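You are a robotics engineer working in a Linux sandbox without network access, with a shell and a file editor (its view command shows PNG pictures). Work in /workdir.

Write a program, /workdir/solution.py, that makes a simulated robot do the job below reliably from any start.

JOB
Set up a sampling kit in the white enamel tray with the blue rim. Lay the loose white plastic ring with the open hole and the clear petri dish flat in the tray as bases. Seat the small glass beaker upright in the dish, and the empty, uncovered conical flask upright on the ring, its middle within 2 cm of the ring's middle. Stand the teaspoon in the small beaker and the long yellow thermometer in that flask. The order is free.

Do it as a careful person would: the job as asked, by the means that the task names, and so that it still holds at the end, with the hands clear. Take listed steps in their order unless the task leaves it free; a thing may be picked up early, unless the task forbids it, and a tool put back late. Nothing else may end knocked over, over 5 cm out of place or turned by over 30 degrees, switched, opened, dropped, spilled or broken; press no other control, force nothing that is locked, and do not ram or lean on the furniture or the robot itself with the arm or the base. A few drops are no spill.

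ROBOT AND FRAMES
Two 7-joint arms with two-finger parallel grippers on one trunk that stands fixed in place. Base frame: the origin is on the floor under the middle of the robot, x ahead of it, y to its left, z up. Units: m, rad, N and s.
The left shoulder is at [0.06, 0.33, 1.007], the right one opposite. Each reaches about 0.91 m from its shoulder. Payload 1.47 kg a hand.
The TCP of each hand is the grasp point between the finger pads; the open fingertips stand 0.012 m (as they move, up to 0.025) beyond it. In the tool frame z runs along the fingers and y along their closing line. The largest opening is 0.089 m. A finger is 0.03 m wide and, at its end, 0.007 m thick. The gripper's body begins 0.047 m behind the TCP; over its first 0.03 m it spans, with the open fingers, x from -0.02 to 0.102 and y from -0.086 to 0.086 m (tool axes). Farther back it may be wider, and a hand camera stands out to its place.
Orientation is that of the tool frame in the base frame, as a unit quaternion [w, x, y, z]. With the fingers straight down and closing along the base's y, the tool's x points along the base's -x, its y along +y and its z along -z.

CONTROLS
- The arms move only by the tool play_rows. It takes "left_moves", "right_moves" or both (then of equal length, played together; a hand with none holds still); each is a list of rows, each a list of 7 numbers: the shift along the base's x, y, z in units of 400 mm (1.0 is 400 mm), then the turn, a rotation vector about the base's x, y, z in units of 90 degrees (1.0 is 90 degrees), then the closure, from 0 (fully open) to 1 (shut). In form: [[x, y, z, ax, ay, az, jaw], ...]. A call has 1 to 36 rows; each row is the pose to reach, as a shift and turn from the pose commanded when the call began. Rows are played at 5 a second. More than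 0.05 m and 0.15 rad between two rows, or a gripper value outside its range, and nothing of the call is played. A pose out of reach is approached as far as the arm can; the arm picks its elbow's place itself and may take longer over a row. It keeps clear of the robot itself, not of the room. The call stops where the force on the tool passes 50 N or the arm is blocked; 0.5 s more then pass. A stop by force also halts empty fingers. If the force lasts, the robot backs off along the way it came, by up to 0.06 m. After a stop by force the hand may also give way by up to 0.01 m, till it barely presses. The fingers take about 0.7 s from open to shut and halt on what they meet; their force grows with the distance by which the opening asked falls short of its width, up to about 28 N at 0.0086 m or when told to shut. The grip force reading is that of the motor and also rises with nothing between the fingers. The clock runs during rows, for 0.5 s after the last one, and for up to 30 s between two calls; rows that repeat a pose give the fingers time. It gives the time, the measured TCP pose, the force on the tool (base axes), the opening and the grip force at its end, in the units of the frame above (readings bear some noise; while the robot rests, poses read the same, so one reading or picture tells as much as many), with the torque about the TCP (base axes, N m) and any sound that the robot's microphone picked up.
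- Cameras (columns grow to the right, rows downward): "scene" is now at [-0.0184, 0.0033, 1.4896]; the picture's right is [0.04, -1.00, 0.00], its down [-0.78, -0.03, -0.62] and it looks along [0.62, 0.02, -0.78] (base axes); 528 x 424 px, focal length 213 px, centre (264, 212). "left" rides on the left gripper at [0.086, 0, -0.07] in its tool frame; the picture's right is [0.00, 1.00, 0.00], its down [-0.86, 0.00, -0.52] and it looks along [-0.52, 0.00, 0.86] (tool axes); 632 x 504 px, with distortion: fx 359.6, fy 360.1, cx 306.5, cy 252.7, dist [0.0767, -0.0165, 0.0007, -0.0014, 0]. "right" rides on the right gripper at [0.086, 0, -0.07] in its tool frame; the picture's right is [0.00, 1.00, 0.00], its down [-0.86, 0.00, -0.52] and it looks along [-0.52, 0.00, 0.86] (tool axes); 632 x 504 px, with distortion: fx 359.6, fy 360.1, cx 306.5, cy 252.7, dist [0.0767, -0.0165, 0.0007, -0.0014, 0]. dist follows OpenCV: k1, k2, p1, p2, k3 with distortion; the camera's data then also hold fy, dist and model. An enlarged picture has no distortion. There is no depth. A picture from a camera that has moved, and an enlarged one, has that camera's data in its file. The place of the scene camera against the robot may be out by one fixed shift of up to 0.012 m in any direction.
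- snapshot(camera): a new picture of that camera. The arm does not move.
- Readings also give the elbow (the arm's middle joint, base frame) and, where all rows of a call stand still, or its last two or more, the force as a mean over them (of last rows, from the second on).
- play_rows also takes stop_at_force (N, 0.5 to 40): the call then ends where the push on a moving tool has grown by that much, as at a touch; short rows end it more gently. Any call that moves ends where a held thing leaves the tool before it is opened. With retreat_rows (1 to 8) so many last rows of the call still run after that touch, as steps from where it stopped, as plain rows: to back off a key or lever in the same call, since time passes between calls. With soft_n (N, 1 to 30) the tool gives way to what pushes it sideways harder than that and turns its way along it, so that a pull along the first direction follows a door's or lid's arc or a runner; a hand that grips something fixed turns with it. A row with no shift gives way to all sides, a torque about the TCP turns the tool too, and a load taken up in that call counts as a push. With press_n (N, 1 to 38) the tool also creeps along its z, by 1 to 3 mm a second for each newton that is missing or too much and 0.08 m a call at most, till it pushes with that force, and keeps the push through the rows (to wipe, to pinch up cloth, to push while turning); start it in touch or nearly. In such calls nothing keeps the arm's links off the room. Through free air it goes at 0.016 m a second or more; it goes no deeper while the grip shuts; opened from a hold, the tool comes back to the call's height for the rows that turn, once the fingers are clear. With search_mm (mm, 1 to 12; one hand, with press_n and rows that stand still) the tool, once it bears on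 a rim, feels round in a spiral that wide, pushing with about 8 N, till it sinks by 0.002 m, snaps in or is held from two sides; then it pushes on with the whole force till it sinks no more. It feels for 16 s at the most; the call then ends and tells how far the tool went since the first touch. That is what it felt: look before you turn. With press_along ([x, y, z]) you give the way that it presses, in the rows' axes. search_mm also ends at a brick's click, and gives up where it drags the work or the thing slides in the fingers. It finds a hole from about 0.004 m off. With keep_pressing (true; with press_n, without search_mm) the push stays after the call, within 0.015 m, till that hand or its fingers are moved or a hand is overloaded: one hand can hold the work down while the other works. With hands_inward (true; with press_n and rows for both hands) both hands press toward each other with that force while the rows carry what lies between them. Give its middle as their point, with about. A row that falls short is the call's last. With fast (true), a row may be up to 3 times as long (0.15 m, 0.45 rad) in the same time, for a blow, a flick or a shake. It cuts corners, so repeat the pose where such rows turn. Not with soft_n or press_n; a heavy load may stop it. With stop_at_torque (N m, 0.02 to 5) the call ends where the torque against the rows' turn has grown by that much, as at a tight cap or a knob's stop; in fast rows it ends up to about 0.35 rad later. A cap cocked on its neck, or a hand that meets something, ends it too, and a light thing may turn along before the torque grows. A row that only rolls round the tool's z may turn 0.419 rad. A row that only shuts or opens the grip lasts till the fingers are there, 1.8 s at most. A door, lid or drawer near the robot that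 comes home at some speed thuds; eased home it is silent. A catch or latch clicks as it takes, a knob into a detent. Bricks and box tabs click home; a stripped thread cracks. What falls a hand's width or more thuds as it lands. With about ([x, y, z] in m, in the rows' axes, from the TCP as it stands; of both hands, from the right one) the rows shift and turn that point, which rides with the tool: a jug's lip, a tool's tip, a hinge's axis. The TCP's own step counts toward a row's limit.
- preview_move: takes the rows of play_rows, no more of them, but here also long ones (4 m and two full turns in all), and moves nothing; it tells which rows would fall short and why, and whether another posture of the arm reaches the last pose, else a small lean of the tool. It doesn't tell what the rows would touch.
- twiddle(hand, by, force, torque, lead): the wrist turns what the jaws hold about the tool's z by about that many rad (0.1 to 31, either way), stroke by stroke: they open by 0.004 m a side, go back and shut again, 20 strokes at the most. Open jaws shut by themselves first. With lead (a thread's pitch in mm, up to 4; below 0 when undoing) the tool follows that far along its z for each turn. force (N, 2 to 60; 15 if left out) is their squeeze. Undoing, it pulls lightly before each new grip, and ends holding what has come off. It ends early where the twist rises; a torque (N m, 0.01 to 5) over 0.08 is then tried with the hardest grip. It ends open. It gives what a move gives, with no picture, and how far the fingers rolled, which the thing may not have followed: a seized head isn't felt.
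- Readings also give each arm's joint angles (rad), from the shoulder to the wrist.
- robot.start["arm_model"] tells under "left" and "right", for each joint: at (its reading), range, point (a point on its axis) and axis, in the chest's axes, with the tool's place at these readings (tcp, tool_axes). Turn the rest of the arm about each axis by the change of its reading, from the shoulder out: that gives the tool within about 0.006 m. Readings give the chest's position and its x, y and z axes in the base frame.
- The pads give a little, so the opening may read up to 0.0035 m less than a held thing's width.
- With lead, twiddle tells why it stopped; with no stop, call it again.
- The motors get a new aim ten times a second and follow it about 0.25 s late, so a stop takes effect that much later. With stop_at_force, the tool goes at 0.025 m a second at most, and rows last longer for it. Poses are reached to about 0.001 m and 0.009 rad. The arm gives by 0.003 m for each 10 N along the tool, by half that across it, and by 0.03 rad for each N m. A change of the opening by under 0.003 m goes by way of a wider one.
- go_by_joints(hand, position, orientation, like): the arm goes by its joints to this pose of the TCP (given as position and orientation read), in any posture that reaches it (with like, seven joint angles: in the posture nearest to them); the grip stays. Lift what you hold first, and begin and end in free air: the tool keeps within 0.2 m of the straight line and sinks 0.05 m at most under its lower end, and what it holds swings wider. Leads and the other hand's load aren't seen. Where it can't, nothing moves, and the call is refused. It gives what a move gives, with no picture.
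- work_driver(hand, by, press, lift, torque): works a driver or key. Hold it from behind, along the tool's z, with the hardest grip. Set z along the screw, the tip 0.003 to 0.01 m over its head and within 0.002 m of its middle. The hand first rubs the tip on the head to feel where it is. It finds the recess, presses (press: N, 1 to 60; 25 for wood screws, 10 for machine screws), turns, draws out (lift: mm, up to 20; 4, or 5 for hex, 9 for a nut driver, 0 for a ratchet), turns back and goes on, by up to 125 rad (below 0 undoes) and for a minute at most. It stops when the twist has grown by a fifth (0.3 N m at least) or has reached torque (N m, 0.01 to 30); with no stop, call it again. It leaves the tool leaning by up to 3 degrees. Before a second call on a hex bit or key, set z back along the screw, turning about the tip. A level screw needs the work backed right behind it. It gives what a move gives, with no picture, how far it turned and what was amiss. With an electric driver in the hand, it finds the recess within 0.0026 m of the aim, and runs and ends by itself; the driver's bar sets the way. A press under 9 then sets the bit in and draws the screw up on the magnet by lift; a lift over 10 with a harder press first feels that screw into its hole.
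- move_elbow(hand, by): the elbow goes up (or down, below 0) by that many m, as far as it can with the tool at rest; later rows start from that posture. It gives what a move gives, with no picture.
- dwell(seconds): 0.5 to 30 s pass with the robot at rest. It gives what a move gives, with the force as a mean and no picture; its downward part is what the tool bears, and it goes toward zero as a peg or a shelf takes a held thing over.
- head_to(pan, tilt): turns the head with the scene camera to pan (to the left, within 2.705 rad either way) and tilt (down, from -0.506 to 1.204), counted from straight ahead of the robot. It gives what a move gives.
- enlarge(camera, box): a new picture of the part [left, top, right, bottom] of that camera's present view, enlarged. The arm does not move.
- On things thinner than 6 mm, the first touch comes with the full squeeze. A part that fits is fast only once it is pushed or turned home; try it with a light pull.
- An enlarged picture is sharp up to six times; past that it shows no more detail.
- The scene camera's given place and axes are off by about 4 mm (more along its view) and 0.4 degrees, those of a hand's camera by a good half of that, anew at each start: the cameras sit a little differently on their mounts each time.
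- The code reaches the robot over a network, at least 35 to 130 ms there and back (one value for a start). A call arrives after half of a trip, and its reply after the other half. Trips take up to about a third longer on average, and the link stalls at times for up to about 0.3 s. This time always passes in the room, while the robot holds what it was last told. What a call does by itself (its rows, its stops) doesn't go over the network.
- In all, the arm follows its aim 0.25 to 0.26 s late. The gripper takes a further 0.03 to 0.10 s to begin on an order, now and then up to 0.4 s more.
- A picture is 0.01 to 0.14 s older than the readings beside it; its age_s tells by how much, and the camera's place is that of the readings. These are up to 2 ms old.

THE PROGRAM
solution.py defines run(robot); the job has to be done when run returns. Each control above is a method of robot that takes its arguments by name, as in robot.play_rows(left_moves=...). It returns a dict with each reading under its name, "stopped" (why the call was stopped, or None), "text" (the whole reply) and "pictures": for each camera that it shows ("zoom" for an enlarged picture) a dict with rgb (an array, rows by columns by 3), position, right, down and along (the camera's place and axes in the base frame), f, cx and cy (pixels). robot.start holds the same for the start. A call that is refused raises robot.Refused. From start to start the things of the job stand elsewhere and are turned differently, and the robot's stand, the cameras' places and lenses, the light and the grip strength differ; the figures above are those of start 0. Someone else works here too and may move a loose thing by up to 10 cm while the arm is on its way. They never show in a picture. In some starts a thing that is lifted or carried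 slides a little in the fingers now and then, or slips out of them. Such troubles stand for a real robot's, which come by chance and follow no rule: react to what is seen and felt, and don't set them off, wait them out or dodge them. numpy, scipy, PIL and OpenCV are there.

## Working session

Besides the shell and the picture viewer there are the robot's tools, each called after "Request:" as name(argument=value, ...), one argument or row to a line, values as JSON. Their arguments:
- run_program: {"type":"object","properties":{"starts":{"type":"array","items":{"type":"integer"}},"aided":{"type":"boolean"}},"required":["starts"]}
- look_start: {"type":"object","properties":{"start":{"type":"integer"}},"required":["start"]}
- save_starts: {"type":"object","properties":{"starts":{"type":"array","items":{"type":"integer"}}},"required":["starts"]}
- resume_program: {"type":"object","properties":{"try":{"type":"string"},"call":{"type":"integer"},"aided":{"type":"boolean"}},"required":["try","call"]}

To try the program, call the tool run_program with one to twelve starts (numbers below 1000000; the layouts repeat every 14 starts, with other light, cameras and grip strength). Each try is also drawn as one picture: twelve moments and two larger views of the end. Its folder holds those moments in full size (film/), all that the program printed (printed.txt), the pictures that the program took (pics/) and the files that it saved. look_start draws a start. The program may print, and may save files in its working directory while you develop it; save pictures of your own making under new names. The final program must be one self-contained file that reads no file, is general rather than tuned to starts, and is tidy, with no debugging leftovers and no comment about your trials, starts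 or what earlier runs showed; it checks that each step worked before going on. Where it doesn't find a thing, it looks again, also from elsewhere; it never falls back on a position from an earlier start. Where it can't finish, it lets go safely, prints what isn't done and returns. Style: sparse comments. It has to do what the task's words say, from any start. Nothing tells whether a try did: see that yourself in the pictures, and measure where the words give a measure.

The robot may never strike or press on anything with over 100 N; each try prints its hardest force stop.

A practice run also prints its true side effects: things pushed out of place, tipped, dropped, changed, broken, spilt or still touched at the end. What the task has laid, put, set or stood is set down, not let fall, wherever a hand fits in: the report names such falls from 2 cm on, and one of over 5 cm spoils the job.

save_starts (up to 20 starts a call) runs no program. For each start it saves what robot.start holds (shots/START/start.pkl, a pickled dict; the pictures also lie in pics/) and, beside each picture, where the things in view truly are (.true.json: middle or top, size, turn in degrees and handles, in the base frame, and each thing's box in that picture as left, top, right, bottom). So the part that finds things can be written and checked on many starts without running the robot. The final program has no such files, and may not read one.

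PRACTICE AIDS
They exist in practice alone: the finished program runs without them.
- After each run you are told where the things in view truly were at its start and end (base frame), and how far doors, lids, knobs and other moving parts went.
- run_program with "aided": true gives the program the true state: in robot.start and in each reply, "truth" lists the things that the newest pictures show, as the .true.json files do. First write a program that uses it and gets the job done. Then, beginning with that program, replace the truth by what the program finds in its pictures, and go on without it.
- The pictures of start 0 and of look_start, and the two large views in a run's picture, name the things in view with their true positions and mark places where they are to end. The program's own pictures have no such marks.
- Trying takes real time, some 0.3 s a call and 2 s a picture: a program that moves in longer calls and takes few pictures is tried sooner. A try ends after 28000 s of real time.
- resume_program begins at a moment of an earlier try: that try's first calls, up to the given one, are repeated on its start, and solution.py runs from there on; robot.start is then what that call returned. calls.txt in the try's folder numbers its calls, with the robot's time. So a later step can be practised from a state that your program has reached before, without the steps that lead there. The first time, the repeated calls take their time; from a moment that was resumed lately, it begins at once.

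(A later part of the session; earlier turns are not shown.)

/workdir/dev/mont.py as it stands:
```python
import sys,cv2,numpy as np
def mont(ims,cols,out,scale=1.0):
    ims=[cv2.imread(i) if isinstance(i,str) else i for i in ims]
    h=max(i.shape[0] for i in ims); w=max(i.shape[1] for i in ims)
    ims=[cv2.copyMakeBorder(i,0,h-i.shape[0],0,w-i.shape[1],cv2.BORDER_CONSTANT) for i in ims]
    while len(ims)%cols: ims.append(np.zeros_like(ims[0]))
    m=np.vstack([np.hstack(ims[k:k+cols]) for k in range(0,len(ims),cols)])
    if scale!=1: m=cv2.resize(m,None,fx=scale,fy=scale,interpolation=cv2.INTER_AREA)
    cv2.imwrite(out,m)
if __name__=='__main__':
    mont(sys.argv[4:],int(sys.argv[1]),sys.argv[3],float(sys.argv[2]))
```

```bash
cd /workdir/dev; cat p5_job.py; cat p9_log.py
```

```text
# Where in the tray the two bases are wanted.
SPOT = {"dish": (-0.03, 0.09), "ring": (-0.03, -0.08)}
# The opening of the fingers before a grip, and the least and most that a true hold reads.
GRIP = {
    "dish": (0.026, 0.002, 0.012),
    "ring": (0.064, 0.036, 0.054),
    "beaker": (WIDE, 0.06, 0.08),
    "flask": (0.07, 0.026, 0.042),
    "spoon": (0.03, 0.002, 0.014),
    "thermometer": (0.03, 0.004, 0.013),
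}
# The heights over its seat at which a thing is looked at on its way down.
STATIONS = {"beaker": (0.121, 0.06, 0.018), "flask": (0.17, 0.11, 0.018), "dish": (0.055, 0.018),
            "ring": (0.055, 0.018), None: (0.055, 0.018)}
# How far off its seat a thing may be let down.
SLACK = {"beaker": 0.008, "flask": 0.004, "dish": 0.0025, "ring": 0.004, None: 0.008}
# Points of the bench that each hand looks at, with its direction and tilt.
SIGHTS = {"left": (((0.55, 0.24), 0, 50), ((0.58, -0.04), -50, 56)),
          "right": (((0.55, -0.14), 0, 48), ((0.58, 0.12), 45, 58))}

Hold = namedtuple("Hold", "pose cost low")


def holds(name, thing, ground):
    """Ways to take hold of a thing; a low one has the fingertips on the ground."""
    def low(point, R, cost):
        sunk = fingertip(GRIP[name][0]) * -R[2, 2] + 0.015 * abs(R[2, 0])
        tips = np.r_[point[:2], ground + sunk]
        return Hold(Pose(tips - 0.015 * R[:, 2] * [1, 1, 0], R), cost, True)

    yaws = range(-180, 180, 15)
    if name in RODS:
        best, choices = (0.115, (0, 0.005, 0.01)) if name == "spoon" else (0.205, (0, 0.02, 0.04, 0.06, -0.02))
        for off, tilt in product(choices, (0, -15, 15, -30)):
            yield low(thing.foot + (best + off) * thing.axis, attitude(bearing(thing.axis), tilt),
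                      abs(tilt) / 15 + abs(off) / 0.03)
    elif name in SPOT:
        radius = 0.0425 if name == "dish" else 0.046
        for yaw, side, tilt in product(yaws, (1, -1), (0, 8)):
            R = attitude(yaw, tilt)
            yield low(thing.foot + side * radius * R[:, 1], R, tilt / 4)
    else:
        height, best = (0.076, 15) if name == "beaker" else (0.122, 30)
        for yaw, tilt in product(yaws, range(0, best + 40, 15)):
            yield Hold(Pose(thing.foot + height * UP, attitude(yaw, tilt)), abs(tilt - best) / 40, False)


class Transfer:
    """Brings one thing onto or into its base, or to a place that is given."""

    def __init__(self, eyes, name, place=None):
        self.eyes, self.room, self.name, self.place = eyes, eyes.room, name, place
        self.base = BASE[name] if place is None else None
        self.stations = STATIONS[self.base]
        self.opening, _, self.width = GRIP[name]
        self.arm, self.held, self.trail = None, None, []

    @property
    def seat(self):
        if self.base is None:
            return self.place
        return self.room.things[self.base].foot + BEARS[self.base][0] * UP

    def placing(self, held, yaw, height=0.0):
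        """The tool's pose, facing yaw, that has a held thing so high over its seat."""
        slant, back = {"beaker": (12, 0.008), "flask": (4, 0.005)}.get(self.base, (0, 0))
        axis = turn(np.radians(slant) * heading(yaw + 90)) @ UP
        goal = Thing(self.seat - back * heading(yaw) + height * axis, axis)
        return holding(held, attitude(yaw, np.degrees(np.arctan2(held.axis[0], -held.axis[2]))), goal)

    def plan_drop(self, arm, held, state):
        """A way to the seat: the poses that lead over it, and the hand's direction there."""
        name = self.name
        skip = (name, "bench") if name in SPOT else (name,)
        load = np.vstack([body_points(name, held) @ turn([0, slip, 0]) for slip in (-0.15, 0, 0.15)])
        options = []
        for yaw in range(-180, 180, 15):
            over, pose = self.placing(held, yaw, self.stations[0]), self.placing(held, yaw)
            if arm.within_reach(pose) and arm.within_reach(over):
                gap = arm.hand_gap([pose, backed(pose, 0.03), over], Leg(pose, self.opening, skip))
                spin = np.linalg.norm(turn_between(state[0].R, pose.R))
                edge_on = abs(heading(yaw) @ heading(bearing(self.seat))) if name in RODS else 0
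                if gap > 0.002:
                    options.append((arm.strain(pose) + spin / 4 + 0.01 / gap + 2 * edge_on ** 2, yaw, over, pose))
        for _, yaw, over, pose in sorted(options, key=lambda option: option[0])[:6]:
            then = [Leg(pose, self.width, skip, None, 0.002),
                    Leg(backed(pose, 0.08), self.opening, skip, None, 0.002)]
            poses, _ = arm.route(over, state, then, opening=self.width, skip=(name,), load=load, margin=0.006)
            if poses:
                return poses, yaw
        return None

    def plan(self):
        """The arm and the hold that bring the thing to its seat, and the way to that hold."""
        name, thing = self.name, self.room.things[self.name]
        ground = self.room.ground(middle_of(name, thing))
        options = []
        for hold, arm in product(holds(name, thing, ground), self.eyes.arms):
            if not arm.within_reach(hold.pose):
                continue
            held, facing = in_tool(thing, hold.pose), bearing(self.seat - arm.shoulder)
            ends = [self.placing(held, facing + off) for off in (0, 90, -90)]
            ends = [pose for pose in ends if arm.within_reach(pose)]
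            leg = Leg(hold.pose, self.opening, (name, "bench") if hold.low else (name,), None, 0.002)
            gap = arm.hand_gap([backed(hold.pose, d) for d in (0, 0.02, 0.05)], leg) if ends else 0
            if gap > leg.margin:
                cost = hold.cost + arm.strain(hold.pose) + min(map(arm.strain, ends)) + 0.012 / gap
                options.append((cost + 0.5 * (self.arm is arm.other), arm, hold, held, leg))
        for _, arm, hold, held, leg in sorted(options, key=lambda option: option[0])[:30]:
            then = [leg, leg._replace(to=shifted(hold.pose, 0.055 * UP), opening=self.width)]
            poses, state = arm.route(backed(hold.pose, 0.09), then=then, opening=self.opening)
            if poses and self.plan_drop(arm, held, state):
                return arm, hold, poses
        return None

    def reach(self):
        """Brings a hand's fingers round the thing where it is now seen to be."""
        name, eyes = self.name, self.eyes
        for _ in range(6):
            plan = self.plan()
            if plan is None and self.arm:
                self.arm.park()
                plan = self.plan()
            if plan is None:
                return None
            arm, hold, poses = plan
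            arm.other.park()
            self.arm, arm.jaw = arm, 1 - self.opening / WIDE
            arm.move(poses)
            before = self.room.things[name]
            now = eyes.follow(name, [eyes.shoot(arm)])
            if apart(now.foot, before.foot) > 0.008 or now.axis @ before.axis < 0.998:
                continue
            spin = swing(before.axis, now.axis)
            pose = Pose(now.foot + spin @ (hold.pose.p - before.foot), spin @ hold.pose.R)
            arm.move([backed(pose, 0.075)])
            blocked = arm.feel((0.069 if hold.low else 0.075) * pose.R[:, 2], 0.005)
            if not blocked and eyes.still_there(name, [eyes.shoot(arm)]):
                return hold
            arm.move([backed(pose, 0.12)], 0.015)
            eyes.follow(name, [eyes.shoot(arm)])
        raise Trouble(f"the {name} does not stay put")

    def take(self, hold):
        name, arm, (opening, least, most) = self.name, self.arm, GRIP[self.name]
        if hold.low:
            if not arm.feel(-0.014 * UP, 0.001):
                raise Trouble(f"no ground is felt at the {name}")
            if name in SPOT:
                spare = 0.002 + fingertip((least + most) / 2) - fingertip(opening)
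                arm.move([shifted(arm.aim, spare * UP)])
        self.held = in_tool(self.room.things[name], arm.pose)
        self.width = arm.grip(0.0)
        if not least < self.width < most:
            raise Trouble(f"the {name} was missed")
        self.trail = [shifted(arm.aim, 0.055 * UP)]
        arm.move(self.trail, 0.015)

    def look(self, views):
        """Measures how the thing now sits in the fingers."""
        name, arm = self.name, self.arm
        fit = self.eyes.in_hand(name, views, arm.pose, self.held)
        if arm.read("opening") < 0.0015 or fit.score < 0.4 * SURE[name]:
            raise Trouble(f"the {name} has slipped")
        self.room.things[name], self.held = fit.thing, in_tool(fit.thing, arm.pose)

    def in_mouth(self):
        vessel, rod = self.room.things[self.base], self.room.things[self.name]
        mouth = vessel.foot + BODY[self.base][-1][1] * UP
        along = (mouth - rod.foot)[2] / rod.axis[2]
        return along < 0 or apart(rod.foot + along * rod.axis, mouth) < MOUTH[self.base]

    def align(self, yaw, height):
        """Brings the thing over its seat by sight, and tells whether a small move did it."""
        name, arm, eyes = self.name, self.arm, self.eyes
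        for _ in range(3):
            views = [eyes.shoot(arm), eyes.overview(self.seat + (height + BODY[name][-1][1]) / 2 * UP)]
            self.look(views[1:] if name == "spoon" else views)
            if self.base:
                eyes.follow(self.base, views)
            pose = self.placing(self.held, yaw, height)
            miss = apart(self.room.things[name].foot, in_room(self.held, pose).foot)
            if miss > 0.03 or (self.base in MOUTH and not self.in_mouth()):
                return False
            arm.move([pose], 0.008, 0.03)
            if miss < SLACK[self.base]:
                return True
        return miss < 2 * SLACK[self.base]

    def lower(self, yaw):
        """Lowers the thing station by station, and tells whether it has come to bear on its seat."""
        arm, last = self.arm, self.stations[-1]
        for height, lower in zip(self.stations, self.stations[1:]):
            if not self.align(yaw, height):
                return False
            if arm.feel(self.placing(self.held, yaw, lower).p - arm.aim.p, 0.004, 2.0):
                return False
        if not self.align(yaw, last):
            return False
        way = self.placing(self.held, yaw).p - arm.aim.p
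        touched = arm.feel(way + 0.014 * unit(way), 0.001, 2.0)
        above = (in_room(self.held, arm.pose).foot - self.seat)[2]
        return touched and above < (0.012 if self.name in RODS else 0.006)

    def put(self):
        name, arm, eyes = self.name, self.arm, self.eyes
        for _ in range(4):
            drop = self.plan_drop(arm, self.held, (arm.pose, arm.joints))
            if drop is None:
                raise Trouble(f"there is no way on with the {name}")
            poses, yaw = drop
            arm.move(poses, 0.03, 0.1)
            self.trail += poses
            if self.lower(yaw):
                break
            thing = in_room(self.held, arm.pose)
            rise = self.seat[2] + self.stations[0] + 0.01 - thing.foot[2]
            self.trail.append(shifted(arm.aim, max(rise, 0.005) / thing.axis[2] * thing.axis))
            arm.move(self.trail[-1:], 0.008)
        else:
            raise Trouble(f"the {name} does not go onto its seat")
        self.room.things[name], self.trail = in_room(self.held, arm.pose), []
        arm.grip(self.opening)
        arm.move([backed(arm.aim, 0.09)], 0.012)
        eyes.follow(name, [eyes.shoot(arm), eyes.overview(middle_of(name, self.room.things[name]))])

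    def abandon(self):
        """Puts the thing back if it is still held, and withdraws the hand."""
        arm = self.arm
        if self.trail and arm.read("opening") > 0.0015:
            arm.move(self.trail[::-1], 0.015, 0.07)
            arm.feel(-0.075 * UP, 0.002, 2.0)
            self.room.things[self.name], self.trail = in_room(self.held, arm.pose), []
        if not self.trail:
            arm.grip(self.opening)
        arm.move([shifted(arm.aim, 0.08 * unit(UP - arm.aim.R[:, 2]))], 0.012)

    def run(self):
        """Tells whether any arm could bring the thing there."""
        try:
            hold = self.reach()
            if hold:
                self.take(hold)
                self.put()
        except Trouble:
            if self.arm:
                self.abandon()
            raise
        if self.arm:
            self.arm.park()
        return hold is not None


class Job:
    def __init__(self, link):
        self.room = Room()
        left, right = self.arms = [Arm(link, side, self.room) for side in ("left", "right")]
        left.other, right.other = right, left
        self.eyes = Eyes(link, self.room, self.arms)
        self.surveys = 0

    def unfold(self):
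        for arm in self.arms:
            aside = Pose(arm.shoulder + [0.3, -0.03 * arm.outward, 0.245], attitude(-150 * arm.outward))
            arm.move([aside, arm.home])

    def survey(self):
        """Looks the bench over with both hands, each time from other places."""
        room, views = self.room, []
        swerve = (0, 1, -1, 0.5, -0.5)[self.surveys % 5]
        self.surveys += 1
        for arm in self.arms:
            arm.park()
        for arm in self.arms:
            arm.jaw = 0.0
            for (x, y), yaw, tilt in SIGHTS[arm.side]:
                point = np.array([x - 0.03 * abs(swerve), y + 0.04 * swerve, room.bench])
                poses, _ = arm.route(looking_at(point, yaw + 15 * swerve, tilt, 0.52))
                if poses:
                    arm.move(poses)
                    views.append(self.eyes.shoot(arm))
            arm.park()
        if room.tray:
            views.append(self.eyes.overview(room.tray.p + 0.08 * UP, 0.28))
        self.eyes.survey(views)

    def done(self, name):
        room = self.room
        thing = room.things.get(name)
        if thing is None:
            return False
        if name in SPOT:
            return lean(thing.axis) < 4 and room.from_rim(thing.foot) < -BODY[name][0][2] - 0.02
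        if not self.done(BASE[name]):
            return False
        offset = apart(thing.foot, room.things[BASE[name]].foot)
        if name in RODS:
            return lean(thing.axis) < 50 and offset < 0.045
        return lean(thing.axis) < 4 and offset < 0.012

    def free_spot(self, name, wish, in_tray):
        """The place near a wished one where a thing has room to stand."""
        room = self.room
        places = room.resting(None, patch(wish[:2], 0.2, 0.005))
        free = room.gap(places + 0.008 * UP, (name, "bench")) - BODY[name][0][2]
        allowed = (free > 0.003) & (places[:, 0] > WORK_AREA[0][0] + 0.08)
        if in_tray:
            allowed &= room.from_rim(places) < 0
        cost = np.linalg.norm((places - wish)[:, :2], axis=1) + 4 * np.maximum(0.02 - free, 0)
        return places[np.argmin(cost + 9 * ~allowed)]

    def step(self, name):
        """Brings a thing to its place, or else to where both arms reach."""
        tray = self.room.tray
        place = self.free_spot(name, tray.p + tray.R @ np.r_[SPOT[name], 0], True) if name in SPOT else None
        if Transfer(self.eyes, name, place).run():
            return
        place = self.free_spot(name, np.array([0.5, 0.0, self.room.bench]), False)
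        if name in RODS or not Transfer(self.eyes, name, place).run():
            raise Trouble(f"no arm can bring the {name} to its place")

    def next_step(self):
        for name in ORDER:
            if name in self.room.things and not self.done(name) and (name in SPOT or self.done(BASE[name])):
                return name
        return None

    def work(self):
        self.unfold()
        for _ in range(6):
            try:
                self.survey()
                if all(map(self.done, ORDER)):
                    return
                for _ in range(10):
                    if self.next_step():
                        self.step(self.next_step())
            except Trouble as trouble:
                print("Looking again:", trouble)
        print("Not done:", ", ".join(name for name in ORDER if not self.done(name)))


def run(robot):
    Job(Link(robot)).work()


import pickle, traceback, time, sys
NAMES={'ring':'bath ring','dish':'petri dish','beaker':'small beaker','flask':'conical flask','spoon':'teaspoon','thermometer':'lab thermometer','large beaker':'large beaker'}
np.set_printoptions(precision=4,suppress=True,linewidth=200)
TRUTH={}; COUNT=[0]; LOG=open('log.txt','w'); ROOM=[None]
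def log(*a): print(*a,file=LOG,flush=True)
def _tag():
    f=sys._getframe(2); words=[]; extra={}
    while f:
        n=f.f_code.co_name; me=f.f_locals.get('self')
        if isinstance(me,Transfer) and not words:
            words=[n,me.name]+(['%.3f'%f.f_locals['height']] if n=='align' else [])
            if n=='reach': words[0]=['ready','at','again'][sorted(_lines).index(f.f_lineno)]
            extra=dict(held=me.held and tuple(me.held),arm=me.arm.side)
        if isinstance(me,Job) and n=='survey': words=['survey',str(me.surveys)]
        f=f.f_back
    return ' '.join(words),extra
import dis
_lines={i.positions.lineno for i in dis.get_instructions(Transfer.reach) if i.argval=='shoot'}
_call=Link.call
def _logged(self,name,**kw):
    COUNT[0]+=1
    r=_call(self,name,**kw)
    changed=[]
    for t in r.get('truth') or []:
        o=TRUTH.get(t['name'])
        if o and t['name'] in NAMES.values() and 'foot_top_z' in t and (np.abs(np.array(o.get('centre') or o.get('top'))-(t.get('centre') or t.get('top'))).max()>0.0015 or abs(o['tilt']-t['tilt'])>1): changed.append(f"{t['name'].split()[-1]} {t.get('centre') or t.get('top')} y{t['yaw']:.0f} t{t['tilt']} z{t['foot_top_z'][0]}")
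        TRUTH[t['name']]=t
    h='left' if 'left_moves' in kw or 'left' in (kw.get('camera'),kw.get('hand')) else 'right'
    g=self.reading
    if name in('snapshot','enlarge'):
        pic=list(r['pictures'].values())[0]; tag,extra=_tag()
        pic=dict(pic); pic['rgb']=cv2.imencode('.png',pic['rgb'])[1]
        room=ROOM[0]; extra['things']={k:tuple(v) for k,v in room.things.items()}; extra['room']=(room.bench,room.tray and tuple(room.tray),room.screen and tuple(room.screen))
        pickle.dump(dict(pic=pic,side=kw['camera'],tag=tag,truth=dict(TRUTH),fresh=[t['name'] for t in r.get('truth') or []],read={k:v for k,v in g.items() if k not in('pictures','arm_model','truth')},**extra),open(f'{COUNT[0]:03d}.pkl','wb'))
        log(COUNT[0],'%.1f'%g['time_s'],name,kw['camera'],tag,'|',changed or '')
    else:
        n=len(kw.get(h+'_moves',[]))
        extra=[l for l in r['text'].split('\n') if not l.startswith(('left_','right_','time_s','chest','head pan','left joints','right joints','stopped in'))]
        log(COUNT[0],'%.1f'%g['time_s'],name.replace('play_rows',''),h[0],n,'sf' if 'stop_at_force' in kw else '',g[h+'_position'],'F',g[h+'_force'],'open',g[h+'_opening'],'STOP '+r['stopped'].replace('the force on the tool changed by as much as was asked','touch').split('; the commanded')[0].replace('stopped in ','') if r['stopped'] else '',extra or '',changed or '')
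    return r
Link.call=_logged
def _err(name,thing):
    t=TRUTH.get(NAMES.get(name))
    if thing is None or not t or 'centre' not in t: return ''
    return 'err %s'%np.round((middle_of(name,thing)-t['centre'])*1000).astype(int).tolist()
def _wrap(cls,method,show):
    old=getattr(cls,method)
    def new(self,*a,**k):
        t0=time.process_time(); out=old(self,*a,**k); log('   ',method,show(self,out,*a),'%.1fs'%(time.process_time()-t0)); return out
    setattr(cls,method,new)
_fit=lambda self,fit,name,*a:f"{name} {fit.score:.2f} {middle_of(name,fit.thing).round(3) if fit.thing else ''} lean {lean(fit.thing.axis) if fit.thing else 0:.0f} {_err(name,fit.thing)}"
_wrap(Eyes,'find',_fit); _wrap(Eyes,'in_hand',_fit)
_wrap(Eyes,'settle',lambda self,out,name,fit,views,last:f"{name} {out} stayed {refine(name,views,last,LEVEL/2).score if last else 0:.2f} {_err(name,self.room.things.get(name))}")
_wrap(Eyes,'still_there',lambda self,out,name,views:f"{name} {out} stayed {refine(name,views,self.room.things[name],LEVEL/2).score:.2f} {_err(name,self.room.things[name])}")
_wrap(Transfer,'lower',lambda self,out,yaw:f"{self.name} {out} yaw {yaw} above {(in_room(self.held,self.arm.pose).foot-self.seat)[2]:.4f}")
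_wrap(Transfer,'plan',lambda self,out:f"{self.name} "+(f"{out[0].side} yaw {bearing(out[1].pose.R[:,0]):.0f} tilt {180-lean(out[1].pose.R[:,2]):.0f} n {len(out[2])}" if out else 'NONE'))
_ti=Trouble.__init__
def _trouble(self,*a): _ti(self,*a); log('TROUBLE',*a)
Trouble.__init__=_trouble
_ri=Room.__init__
def _room(self): _ri(self); ROOM[0]=self
Room.__init__=_room
_run=run
def run(robot):
    for t in robot.start.get('truth') or []: TRUTH[t['name']]=t
    t0=time.process_time()
    try: _run(robot)
    except Exception as e:
        log(traceback.format_exc()); print('EXC',repr(e))
    print('calls',COUNT[0],'cpu %.0f'%(time.process_time()-t0))
```

```bash
cd /workdir/dev; cat lib.py lg.sh vp.py build.sh; cat t21.py t22.py; ls /workdir/runs
```

```text
import pickle,json,time,glob,sys
for _f in ('p1_geom.py','p2_arm.py','p3_see.py','p4_eyes.py'): exec(open('/workdir/dev/'+_f).read())
from mont import mont
np.set_printoptions(precision=4,suppress=True,linewidth=170)
def load(p): return pickle.load(open(p,'rb'))
def pose_of(read,h):
    w,x,y,z=read[h+'_orientation']; return Pose(np.array(read[h+'_position']),Rotation.from_quat([x,y,z,w]).as_matrix())
def overlay(view,draws,scale=1,im=None,col=(0,0,255)):
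    if im is None: im=cv2.resize(view.rgb[:,:,::-1],None,fx=scale,fy=scale,interpolation=cv2.INTER_CUBIC)
    for draw in draws:
        for s in draw(view.eye):
            px,_=view.pixels(s.points[0])
            for u,v in px:
                if abs(u)<5000 and abs(v)<5000: cv2.circle(im,(int(round((u+.5)*scale-.5)),int(round((v+.5)*scale-.5))),1,col,-1)
    return im
NAMES={'ring':'bath ring','dish':'petri dish','beaker':'small beaker','flask':'conical flask','spoon':'teaspoon','thermometer':'lab thermometer','large beaker':'large beaker','eyewash':'eyewash dust cap'}
import os
_src=open('/workdir/dev/p4_true.py').read(); exec(_src[_src.index('def true_thing'):_src.index('class Eyes')])
def shot(f):
    d=load(f); d['pic']['rgb']=cv2.imdecode(d['pic']['rgb'],1); d['file']=f; return d
def mounts(run):
    c=run+'/shift.cache'
    if not os.path.exists(c):
        ds=[shot(f) for f in sorted(glob.glob(run+'/[0-9]*.pkl'))[:9]]; out={}
        for h in('left','right'):
            out[h]=np.mean([camera_shift(View(d['pic']),finger_stroke(pose_of(d['read'],h),d['read'][h+'_opening']),0.003) for d in ds if d['side']==h and d['read'][h+'_opening']>0.085][:3],0)
        z=[shot(f'{run}/{int(l.split()[0]):03d}.pkl') for l in open(run+'/log.txt') if ' enlarge ' in l][:1]
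        if z:
            t=z[0]['truth']['enamel tray']
            out['scene']=camera_shift(View(z[0]['pic']),draw_tray(np.r_[(t.get('centre') or t['top'])[:2],0.85][None],[0])(None)[0],0.01)
        pickle.dump(out,open(c,'wb'))
    return load(c)
def view_of(d):
    v=View(d['pic'],mounts(os.path.dirname(d['file'])).get(d['side'],(0,0,0)))
    LINK.reading.update(d['read'])
    for arm in ARMS:
        for part in arm.outline(): v.hide(part)
    return v
def true_room(T):
    room=Room(); room.bench=0.85
    t=T['enamel tray']; room.tray=Pose(np.r_[(t.get('centre') or t['top'])[:2],0.85],np.eye(3))
    e=np.r_[T['eyewash dust cap']['centre'][:2],0.85]
    room.screen=Pose(np.array([0.6,e[1]-0.155+0.003,0.85]),np.eye(3))
    room.things['eyewash']=Thing(e,UP); room.things['eyewash lever']=Thing(e+[-0.02,0.035,0],UP)
    room.things['large beaker']=Thing(room.tray.p+[0.249,-0.152,0],UP)
    for n,k in NAMES.items():
        if k in T and n in ORDER: room.things[n]=true_thing(n,T[k])
    return room
def err(name,thing,T):
    return (middle_of(name,thing)-T[NAMES[name]]['centre'])*1000
def index(pattern):
    out=[]
    for run in sorted(glob.glob('/workdir/runs/'+pattern)):
        for l in open(run+'/log.txt'):
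            w=l.split('|')[0].split()
            if len(w)>3 and w[2] in('snapshot','enlarge'): out.append((f'{run}/{int(w[0]):03d}.pkl',' '.join(w[4:])))
    return out

def logged_room(d):
    room=Room(); room.bench,t,sc=d['room']; room.tray=t and Pose(*t); room.screen=sc and Pose(*sc); room.things={k:Thing(*v) for k,v in d['things'].items()}; return room
def mm(v): return '['+' '.join('%.0f'%x for x in v)+']'

class _R: start=load('/workdir/shots/0/start.pkl')
LINK=Link(_R); ARMS=[Arm(LINK,h,Room()) for h in('left','right')]
# lg.sh run range [width] [grep]
sed -n "$2" /workdir/runs/$1/log.txt | grep -E "${4:-.}" | sed 's/ F \[[^]]*\]//; s/snapshot //; s/  */ /g; s/, /,/g' | cut -c1-${3:-200}
import sys,glob,pickle,cv2,numpy as np
from mont import mont
# vp.py run scale cols tagword...
run=glob.glob('/workdir/runs/'+sys.argv[1])[0]; ims=[]
for f in sorted(glob.glob(run+'/[0-9]*.pkl')):
    d=pickle.load(open(f,'rb'))
    if any(w in d['tag'] or w==f[-7:-4] for w in sys.argv[4:]):
        im=cv2.imdecode(d['pic']['rgb'],1)[:,:,::-1].copy()
        cv2.putText(im,f[-7:-4]+' '+d['side'][0]+' '+d['tag'],(5,20),0,0.6,(0,0,255),2); ims.append(im)
mont(ims,int(sys.argv[3]),'/workdir/pics/a.png',float(sys.argv[2]))
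cd /workdir/dev; cat p1_geom.py p2_arm.py p3_see.py p4_eyes.py p5_job.py > final.py; cat final.py ${1:-p9_log.py} > ../solution.py; python -c "exec(open('/workdir/solution.py').read())"; rm -f log.txt
exec(open('lib.py').read())
ims=[]; name=sys.argv[1]
for f in sys.argv[2:]:
    d=shot('/workdir/runs/'+f+'.pkl'); v=view_of(d); room=logged_room(d); T=d['truth']
    t=room.things[name] if name in RODS else Thing(np.array(T[NAMES[name]]['centre'])-BODY[name][-1][1]/2*UP,UP)
    dr=drawing(name,t.foot[None],t.axis[None],t.face)
    print(f,d['tag'],'%.2f'%match([v],dr)[0],[ '%.2f/%.2f'%((a*b).sum()/(b.sum()+1e-9),(b>0).mean()) for a,b in map(v.evidence,dr(v.eye))])
    c,dep=v.pixels(middle_of(name,t)); k=min(4,max(1.2,500/(0.22*v.focal[0]/dep)))
    im=overlay(v,[dr],k); im[cv2.resize(v.open,im.shape[1::-1],interpolation=0)==0,0]=150
    ims.append(cv2.getRectSubPix(im,(500,500),tuple(map(float,np.clip(c,0,v.open.shape[::-1])*k))))
mont(ims,5,'/workdir/pics/a.png',0.62)
exec(open('lib.py').read())
name=sys.argv[2]; groups={}
for f,t in index(sys.argv[1]):
    if t.startswith('survey') and t!='survey 1' or t in('put '+name,'put '+BASE[name]): groups.setdefault((f[14:-8],t),[]).append(f)
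for (run,t),fs in groups.items():
    if t.startswith('survey') and t[-1] in '456': continue
    ds=[shot(f) for f in fs]; ds=[d for d in ds if d['side']!='scene' or d['pic']['f']>400]; vs=[view_of(d) for d in ds]; d=ds[-1]; T=d['truth']
    room=logged_room(d); eyes=Eyes(None,room,[]); room.things[BASE[name]]=true_thing(BASE[name],T[NAMES[BASE[name]]])
    if room.from_rim(room.things[BASE[name]].foot)>0: continue
    inside=T[NAMES[name]]['centre'][2]>0.9; out=f'{run} {t} {"IN" if inside else "out"}'
    for label,v in(('all',vs),('zoom',vs[-1:]),('own',vs[:1])):
        fit=eyes.in_vessel(name,v); out+=f' | {label} {fit.score:.2f} '+(mm(err(name,fit.thing,T)) if inside else '')
    if inside:
        pl=eyes.places(name); fit=eyes.lying(name,vs,pl); out+=f' | false lying {fit.score:.2f} {fit.thing.foot.round(2)}'
    print(out,flush=True)
002_start3
003_start0
004_start0
004_start3
005_start15
005_start16
005_start18
005_start19
005_start21
005_start22
005_start27
006_start0
006_start1
006_start3
006_start4
007_start0
007_start1
008_start10
008_start11
008_start12
008_start13
008_start2
008_start3
008_start4
008_start5
008_start6
008_start7
008_start8
008_start9
009_start0
009_start2
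009_start3
010_start0
010_start2
010_start3
```

View /workdir/start0/pics/000_scene.png

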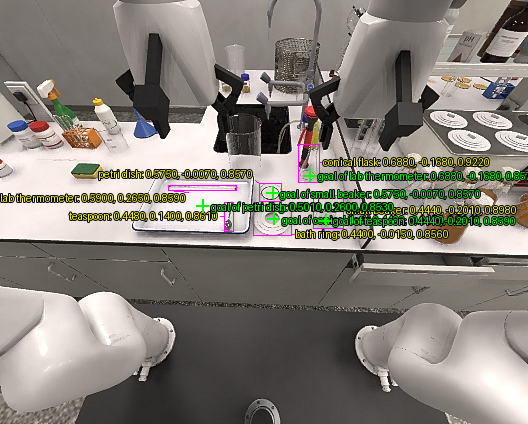

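```bash
cd /workdir/dev; for r in 010_start0 010_start2 010_start3; do echo == $r; grep -E "TROUBLE|plan |lower |survey" /workdir/runs/$r/log.txt | cut -c1-110 | awk '{printf "%s; ", $0} END{print ""}' | sed 's/  */ /g; s/snapshot //g; s/ |//g' | cut -c1-2500; done; ls /workdir/runs/010_start0 | head -80 | tr '\n' ' '
```

```text
== 010_start0
4 16.8 left survey 1 ; 6 19.6 left survey 1 ; 9 25.9 right survey 1 ; 11 28.3 right survey 1 ; plan dish left yaw -15 tilt 0 n 1 1.9s; lower dish True yaw 0 above 0.0011 3.9s; plan beaker left yaw -60 tilt 15 n 1 2.2s; lower beaker True yaw -60 above 0.0007 4.7s; plan spoon left yaw 0 tilt 0 n 1 0.5s; lower spoon True yaw -75 above -0.0018 4.1s; plan ring left yaw -45 tilt 0 n 1 2.6s; lower ring True yaw -45 above 0.0009 3.3s; plan flask left yaw 15 tilt 60 n 1 1.2s; TROUBLE the ring is out of sight; 128 298.8 left survey 2 ; 130 301.3 left survey 2 ; 133 307.3 right survey 2 ; 135 309.9 right survey 2 ; 137 313.6 enlarge scene survey 2 ; plan spoon NONE 0.0s; TROUBLE no arm can bring the spoon to its place; 139 345.9 left survey 3 ; 141 348.5 left survey 3 ; 144 354.8 right survey 3 ; 146 357.1 right survey 3 ; 148 361.0 enlarge scene survey 3 ; plan spoon NONE 0.0s; TROUBLE no arm can bring the spoon to its place; 150 392.0 left survey 4 ; 152 394.5 left survey 4 ; 155 400.6 right survey 4 ; 157 403.1 right survey 4 ; 159 406.8 enlarge scene survey 4 ; plan spoon NONE 0.0s; TROUBLE no arm can bring the spoon to its place; 161 439.0 left survey 5 ; 163 441.6 left survey 5 ; 166 447.6 right survey 5 ; 168 449.9 right survey 5 ; 170 453.6 enlarge scene survey 5 ; plan spoon NONE 0.0s; TROUBLE no arm can bring the spoon to its place; 172 485.8 left survey 6 ; 174 488.4 left survey 6 ; 177 494.4 right survey 6 ; 179 496.7 right survey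 6 ; 182 501.6 enlarge scene survey 6 ; plan spoon NONE 0.0s; TROUBLE no arm can bring the spoon to its place; 
== 010_start2
4 16.9 left survey 1 ['ring [0.44, -0.071, 0.856] y180 t0 z0.85', 'ring [0.698, -0.729, 1.032] y180; 6 19.7 left survey 1 ; 9 26.1 right survey 1 ; 11 28.6 right survey 1 ; plan dish left yaw -15 tilt 0 n 1 2.2s; lower dish True yaw -15 above 0.0027 4.1s; plan beaker left yaw -60 tilt 15 n 1 2.0s; lower beaker True yaw -60 above 0.0035 4.5s; plan spoon left yaw 0 tilt 0 n 1 0.6s; lower spoon True yaw -75 above 0.0074 3.8s; plan ring left yaw -60 tilt 0 n 1 2.4s; plan ring left yaw -60 tilt 0 n 1 2.5s; lower ring True yaw -45 above 0.0009 3.9s; plan flask right yaw -15 tilt 30 n 1 2.2s; lower flask False yaw 30 above -0.0144 9.7s; lower flask False yaw 30 above -0.0145 12.3s; lower flask False yaw 30 above -0.0145 5.6s; lower flask False yaw 30 above -0.0149 5.1s; TROUBLE the flask does not go onto its seat; 180 405.2 left survey 2 ; 182 408.0 left survey 2 ; 185 414.0 right survey 2 ; 187 416.4 right survey 2 ; 189 420.2 enlarge scene survey 2 ; plan flask right yaw -15 tilt 30 n 1 1.5s; lower flask False yaw 30 above -0.0138 8.9s; lower flask False yaw 15 above -0.0141 4.8s; lower flask False yaw 15 above -0.0133 6.2s; lower flask False yaw 15 above -0.0138 6.2s; TROUBLE the flask does not go onto its seat; 247 586.5 left survey 3 ; 249 589.2 left survey 3 ; 252 595.4 right survey 3 ; 254 597.8 right survey 3 ; 256 601.6 enlarge scene survey 3 ; plan flask right yaw -15 tilt 30 n 1 2.0s; lower flask False yaw 30 above -0.0026 6.2s; lower flask False yaw 15 above -0.0141 9.0s; lower flask False yaw 15 above -0.0145 5.3s; lower flask False yaw 15 above -0.0141 5.4s; TROUBLE the flask does not go onto its seat; 312 757.4 left survey 4 ; 314 760.0 left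 survey 4 ; 317 765.9 right survey 4 ; 319 768.3 right survey 4 ; 321 772.0 enlarge scene survey 4 ; plan spoon NONE 0.0s; TROUBLE no arm can bring the spoon to its place; 323 804.3 left survey 5 ; 325 806.8 left survey 5 ; 328 812.8 right survey 5 ; 330 815.2 right survey 5 ; 332 818.8 enlarge scene survey 5 ; plan spoon NONE 0.0s; TROUBLE no arm can bring the spoon to its place; 334 849.6 left survey 6 ; 336 852.2 left survey 6 ; 340 859.4 right survey 6 ; 342 861.7 right survey 6 ; 344 865.5 enlarge scene survey 6 ; plan spoon NONE 0.0s; TROUBLE no arm can bring the spoon to its place; 
== 010_start3
4 16.8 left survey 1 ; 6 19.6 left survey 1 ; 9 25.8 right survey 1 ; 11 28.2 right survey 1 ; plan dish left yaw -30 tilt 0 n 1 1.9s; TROUBLE a thing slipped out of the left hand; 26 88.2 left survey 2 ; 28 90.8 left survey 2 ; 31 96.8 right survey 2 ; 33 99.3 right survey 2 ; 36 104.7 scene survey 2 ; 37 104.7 enlarge scene survey 2 ; 38 104.7 enlarge scene survey 2 ; plan beaker left yaw -75 tilt 15 n 1 1.4s; lower beaker False yaw -45 above 0.0535 5.7s; lower beaker True yaw -45 above 0.0021 13.0s; plan spoon NONE 0.1s; TROUBLE no arm can bring the spoon to its place; 85 202.6 left survey 3 ; 87 205.1 left survey 3 ; 90 211.3 right survey 3 ; 92 213.7 right survey 3 ; 95 218.7 enlarge scene survey 3 ; plan spoon NONE 0.1s; TROUBLE no arm can bring the spoon to its place; 97 249.6 left survey 4 ; 99 252.1 left survey 4 ; 102 258.1 right survey 4 ; 104 260.5 right survey 4 ; 106 264.4 enlarge scene survey 4 ; plan spoon NONE 0.1s; TROUBLE no arm can bring the spoon to its place; 108 296.7 left survey 5 ; 110 299.2 left survey 5 ; 113 305.3 right survey 5 ; 115 307.8 right survey 5 ; 117 311.6 enlarge scene survey 5 ; plan spoon NONE 0.1s; TROUBLE no arm can bring the spoon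 to its place; 119 343.8 left survey 6 ; 121 346.4 left survey 6 ; 124 352.5 right survey 6 ; 126 354.8 right survey 6 ; 128 358.6 enlarge scene survey 6 ; plan spoon NONE 0.0s; TROUBLE no arm can bring the spoon to its place; 
004.pkl 006.pkl 009.pkl 011.pkl 014.pkl 017.pkl 023.pkl 025.pkl 026.pkl 027.pkl 030.pkl 031.pkl 036.pkl 037.pkl 040.pkl 043.pkl 047.pkl 048.pkl 051.pkl 052.pkl 057.pkl 058.pkl 062.pkl 065.pkl 070.pkl 071.pkl 074.pkl 075.pkl 078.pkl 079.pkl 084.pkl 085.pkl 089.pkl 092.pkl 098.pkl 099.pkl 102.pkl 103.pkl 108.pkl 109.pkl 112.pkl 115.pkl 119.pkl 120.pkl 128.pkl 130.pkl 133.pkl 135.pkl 137.pkl 139.pkl 141.pkl 144.pkl 146.pkl 148.pkl 150.pkl 152.pkl 155.pkl 157.pkl 159.pkl 161.pkl 163.pkl 166.pkl 168.pkl 170.pkl 172.pkl 174.pkl 177.pkl 179.pkl 182.pkl calls.txt film film.png log.txt pics printed.txt shift.cache solution.py 
```

```bash
cd /workdir/dev; python vp.py 010_start0 0.8 3 084 085 119 120 128 137
```

```text
(no output)
```

View /workdir/pics/a.png

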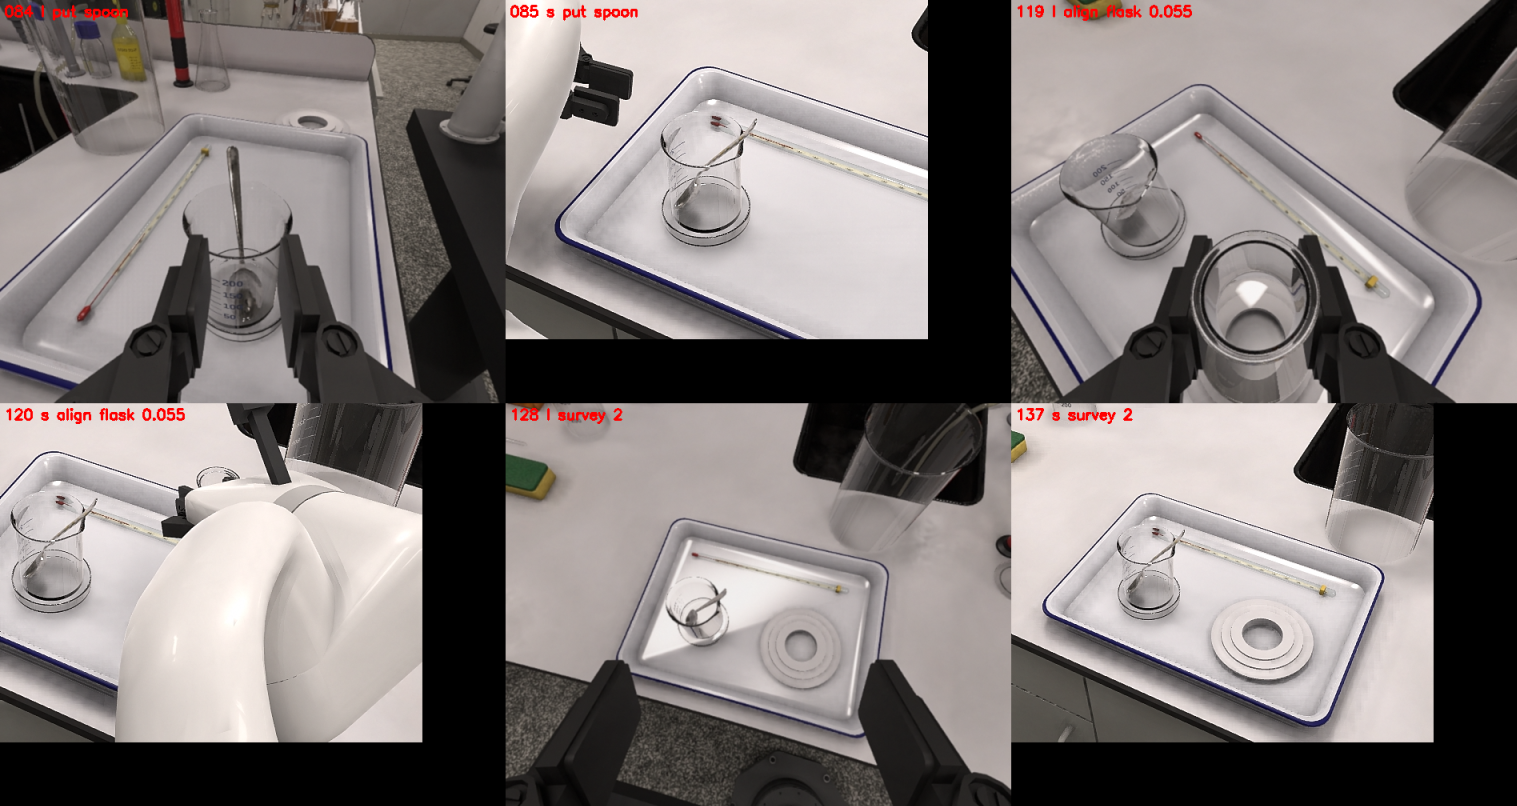

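```bash
cd /workdir/dev; cat t16.py; grep -hE "find (spoon|thermometer)" /workdir/runs/009*/log.txt /workdir/runs/010*/log.txt | cut -c10-80 | awk '{printf "%s; ", $0} END{print ""}' | sed 's/  */ /g; s/thermometer/th/g; s/, /,/g' | cut -c1-5000
```

```text
exec(open('lib.py').read())
for run in sorted(glob.glob('/workdir/runs/'+sys.argv[1])):
    ds=[d for d in (shot(f) for f,t in index(os.path.basename(run)) if t=='survey')]
    n=int(sys.argv[3]) if len(sys.argv)>3 else 4
    if sys.argv[2]!='first' and len(ds)<2*n: continue
    ds=ds[:n] if sys.argv[2]=='first' else ds[-n:]
    vs=[view_of(d) for d in ds]; T=ds[-1]['truth']; room=Room(); eyes=Eyes(None,room,[]); t0=time.time()
    eyes.survey(vs); tr=true_room(T); mm=lambda v:' '.join('%.0f'%x for x in v*1000)
    out=f"{run[-7:]} tray {eyes.scores['tray']:.2f} [{mm(room.tray.p-tr.tray.p)}] scr {mm(np.array([tr.from_screen(room.screen.p)]))}"
    for k in ('eyewash','eyewash lever','large beaker'): out+=f" {np.linalg.norm(room.things[k].foot-tr.things[k].foot)*1000:.0f}" if k in room.things else f' {k} NONE'
    for name in ('ring','dish','flask','beaker','spoon','thermometer'):
        out+=f"|{name[:2]} {eyes.scores[name]:.2f} "+(f"[{mm(err(name,room.things[name],T)/1000)}]" if name in room.things else 'NONE')
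    print(out,'%.0fs'%(time.time()-t0),flush=True)
spoon 0.50 [0.451 0.142 0.86 ] lean 92 err [3,2,-1] 2.0s; th 0.52 [0.591 0.266 0.858] lean 90 err [1,1,-1] 2.9s; spoon 0.57 [0.45 0.141 0.86 ] lean 92 err [2,1,-1] 0.5s; spoon 0.35 [0.421 0.067 0.856] lean 92 err [-27,-73,-5] 0.3s; spoon 0.54 [0.448 0.142 0.86 ] lean 92 err [0,0,-1] 2.4s; th 0.52 [0.591 0.267 0.858] lean 90 err [1,2,-1] 4.0s; spoon 0.57 [0.447 0.141 0.86 ] lean 92 err [-1,-1,-1] 0.7s; spoon 0.52 [0.507 0.216 0.86 ] lean 92 err [17,-4,-1] 0.4s; spoon 0.64 [0.491 0.219 0.86 ] lean 92 err [1,-1,-1] 0.6s; spoon 0.67 [0.491 0.221 0.86 ] lean 92 err [1,1,-1] 0.7s; spoon 0.46 [0.495 0.219 0.86 ] lean 92 err [5,-1,-1] 0.4s; spoon 0.50 [0.49 0.218 0.86 ] lean 92 err [0,2,-1] 2.6s; th 0.52 [0.592 0.267 0.858] lean 90 err [2,2,-1] 3.9s; spoon 0.60 [0.491 0.216 0.86 ] lean 92 err [1,0,-1] 0.7s; spoon 0.44 [0.497 0.215 0.86 ] lean 92 err [7,-1,-1] 0.4s; spoon 0.56 [0.493 0.22 0.86 ] lean 92 err [0,1,-1] 2.7s; th 0.51 [0.591 0.266 0.858] lean 90 err [1,1,-1] 3.9s; spoon 0.57 [0.492 0.218 0.86 ] lean 92 err [-1,-1,-1] 0.8s; spoon 0.36 [0.459 0.155 0.86 ] lean 92 err [-34,-64,-1] 0.4s; spoon 0.48 [0.498 0.223 0.86 ] lean 92 err [2,2,-1] 3.0s; th 0.51 [0.591 0.267 0.858] lean 90 err [1,2,-1] 4.2s; spoon 0.67 [0.497 0.221 0.86 ] lean 92 err [1,0,-1] 0.7s; spoon 0.45 [0.505 0.216 0.86 ] lean 92 err [9,-5,-1] 0.5s; spoon 0.50 [0.498 0.224 0.86 ] lean 92 err [2,3,-1] 2.6s; th 0.52 [0.591 0.267 0.858] lean 90 err [1,2,-1] 4.0s; spoon 0.68 [0.498 0.22 0.86 ] lean 92 err [2,-1,-1] 0.8s; spoon 0.46 [0.507 0.215 0.86 ] lean 92 err [11,-6,-1] 0.5s; spoon 0.50 [0.448 0.085 0.86 ] lean 92 err [0,1,-1] 1.9s; th 0.49 [0.591 0.21 0.859] lean 90 err [1,1,0] 2.9s; spoon 0.56 [0.449 0.084 0.86 ] lean 92 err [1,0,-1] 0.4s; spoon 0.34 [0.361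 0.193 0.86 ] lean 92 err [-87,109,-1] 0.3s; spoon 0.55 [0.447 0.084 0.86 ] lean 92 err [-1,1,-1] 2.8s; th 0.51 [0.59 0.209 0.859] lean 90 err [0,0,0] 4.0s; spoon 0.58 [0.448 0.084 0.86 ] lean 92 err [0,1,-1] 0.7s; spoon 0.34 [0.359 0.193 0.86 ] lean 92 err [-89,110,-1] 0.4s; spoon 0.50 [0.448 0.085 0.86 ] lean 92 err [0,2,-1] 2.4s; th 0.48 [0.591 0.21 0.859] lean 90 err [1,1,0] 3.6s; spoon 0.39 [ 0.438 -0.018 0.856] lean 92 err [-10,-101,-5] 0.7s; spoon 0.48 [0.45 0.085 0.86 ] lean 92 err [2,2,-1] 2.7s; th 0.46 [0.591 0.209 0.859] lean 90 err [1,0,0] 4.5s; spoon 0.38 [ 0.437 -0.017 0.856] lean 92 err [-11,-100,-5] 0.6s; spoon 0.49 [0.448 0.085 0.86 ] lean 92 err [0,2,-1] 2.8s; th 0.47 [0.591 0.21 0.859] lean 90 err [1,1,0] 4.1s; spoon 0.39 [ 0.437 -0.017 0.856] lean 92 err [-11,-100,-5] 0.7s; spoon 0.50 [0.448 0.085 0.86 ] lean 92 err [0,2,-1] 3.1s; th 0.48 [0.591 0.209 0.859] lean 90 err [1,0,0] 4.5s; spoon 0.40 [ 0.437 -0.017 0.856] lean 92 err [-11,-100,-5] 0.7s; spoon 0.52 [0.498 0.181 0.86 ] lean 92 err [0,1,-1] 1.9s; th 0.52 [0.641 0.306 0.859] lean 90 err [1,1,0] 2.8s; spoon 0.52 [0.498 0.181 0.86 ] lean 92 err [0,1,-1] 1.5s; th 0.51 [0.642 0.305 0.859] lean 90 err [2,0,0] 2.2s; spoon 0.57 [0.499 0.18 0.86 ] lean 92 err [1,0,-1] 0.7s; spoon 0.34 [0.407 0.302 0.86 ] lean 92 err [-91,122,-1] 0.4s; spoon 0.52 [0.499 0.18 0.86 ] lean 92 err [1,0,-1] 2.7s; th 0.52 [0.642 0.306 0.859] lean 90 err [2,1,0] 4.1s; spoon 0.58 [0.498 0.179 0.86 ] lean 92 err [0,-1,-1] 0.7s; spoon 0.34 [0.469 0.108 0.856] lean 92 err [-29,-72,-5] 0.4s; spoon 0.53 [0.499 0.191 0.86 ] lean 92 err [0,1,-1] 2.7s; th 0.52 [0.642 0.305 0.859] lean 90 err [2,0,0] 3.7s; spoon 0.54 [0.499 0.191 0.86 ] lean 92 err [0,1,-1] 0.7s; spoon 0.33 [0.461 0.127 0.856] lean 92 err [-38,-63,-5] 0.4s; spoon 0.55 [0.496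 0.203 0.86 ] lean 92 err [0,0,-1] 2.5s; th 0.52 [0.642 0.305 0.859] lean 90 err [2,0,0] 3.7s; spoon 0.53 [0.496 0.203 0.86 ] lean 92 err [0,0,-1] 0.7s; spoon 0.34 [0.465 0.137 0.856] lean 92 err [-31,-66,-5] 0.5s; spoon 0.53 [0.492 0.216 0.86 ] lean 92 err [0,0,-1] 3.0s; th 0.52 [0.642 0.305 0.859] lean 90 err [2,0,0] 4.2s; spoon 0.54 [0.491 0.217 0.86 ] lean 92 err [-1,1,-1] 0.8s; spoon 0.35 [0.498 0.145 0.86 ] lean 92 err [6,-71,-1] 0.5s; spoon 0.57 [0.448 0.141 0.86 ] lean 92 err [0,1,-1] 3.4s; th 0.53 [0.591 0.267 0.859] lean 90 err [1,2,0] 2.2s; spoon 0.59 [0.45 0.141 0.86 ] lean 92 err [2,1,-1] 1.0s; spoon 0.38 [0.476 0.343 0.919] lean 33 err [1,0,-4] 1.7s; spoon 0.30 [ 0.889 -0.096 0.856] lean 92 err [414,-439,-67] 4.8s; th 0.52 [0.591 0.266 0.858] lean 90 err [1,1,-1] 2.8s; spoon 0.33 [ 0.888 -0.095 0.856] lean 92 err [413,-438,-67] 3.7s; th 0.54 [0.592 0.267 0.858] lean 90 err [2,2,-1] 2.1s; spoon 0.31 [ 0.891 -0.096 0.856] lean 92 err [416,-439,-67] 3.7s; th 0.54 [0.591 0.267 0.858] lean 90 err [1,2,-1] 2.4s; spoon 0.32 [ 0.89 -0.096 0.856] lean 92 err [415,-439,-67] 4.4s; th 0.53 [0.592 0.267 0.858] lean 90 err [2,2,-1] 2.6s; spoon 0.32 [ 0.888 -0.095 0.856] lean 92 err [413,-438,-67] 3.8s; th 0.53 [0.591 0.267 0.859] lean 90 err [1,2,0] 2.3s; spoon 0.56 [0.446 0.084 0.861] lean 92 err [-2,0,0] 3.6s; th 0.50 [0.591 0.209 0.859] lean 90 err [1,0,0] 2.3s; spoon 0.60 [0.448 0.084 0.861] lean 92 err [0,0,0] 0.7s
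```

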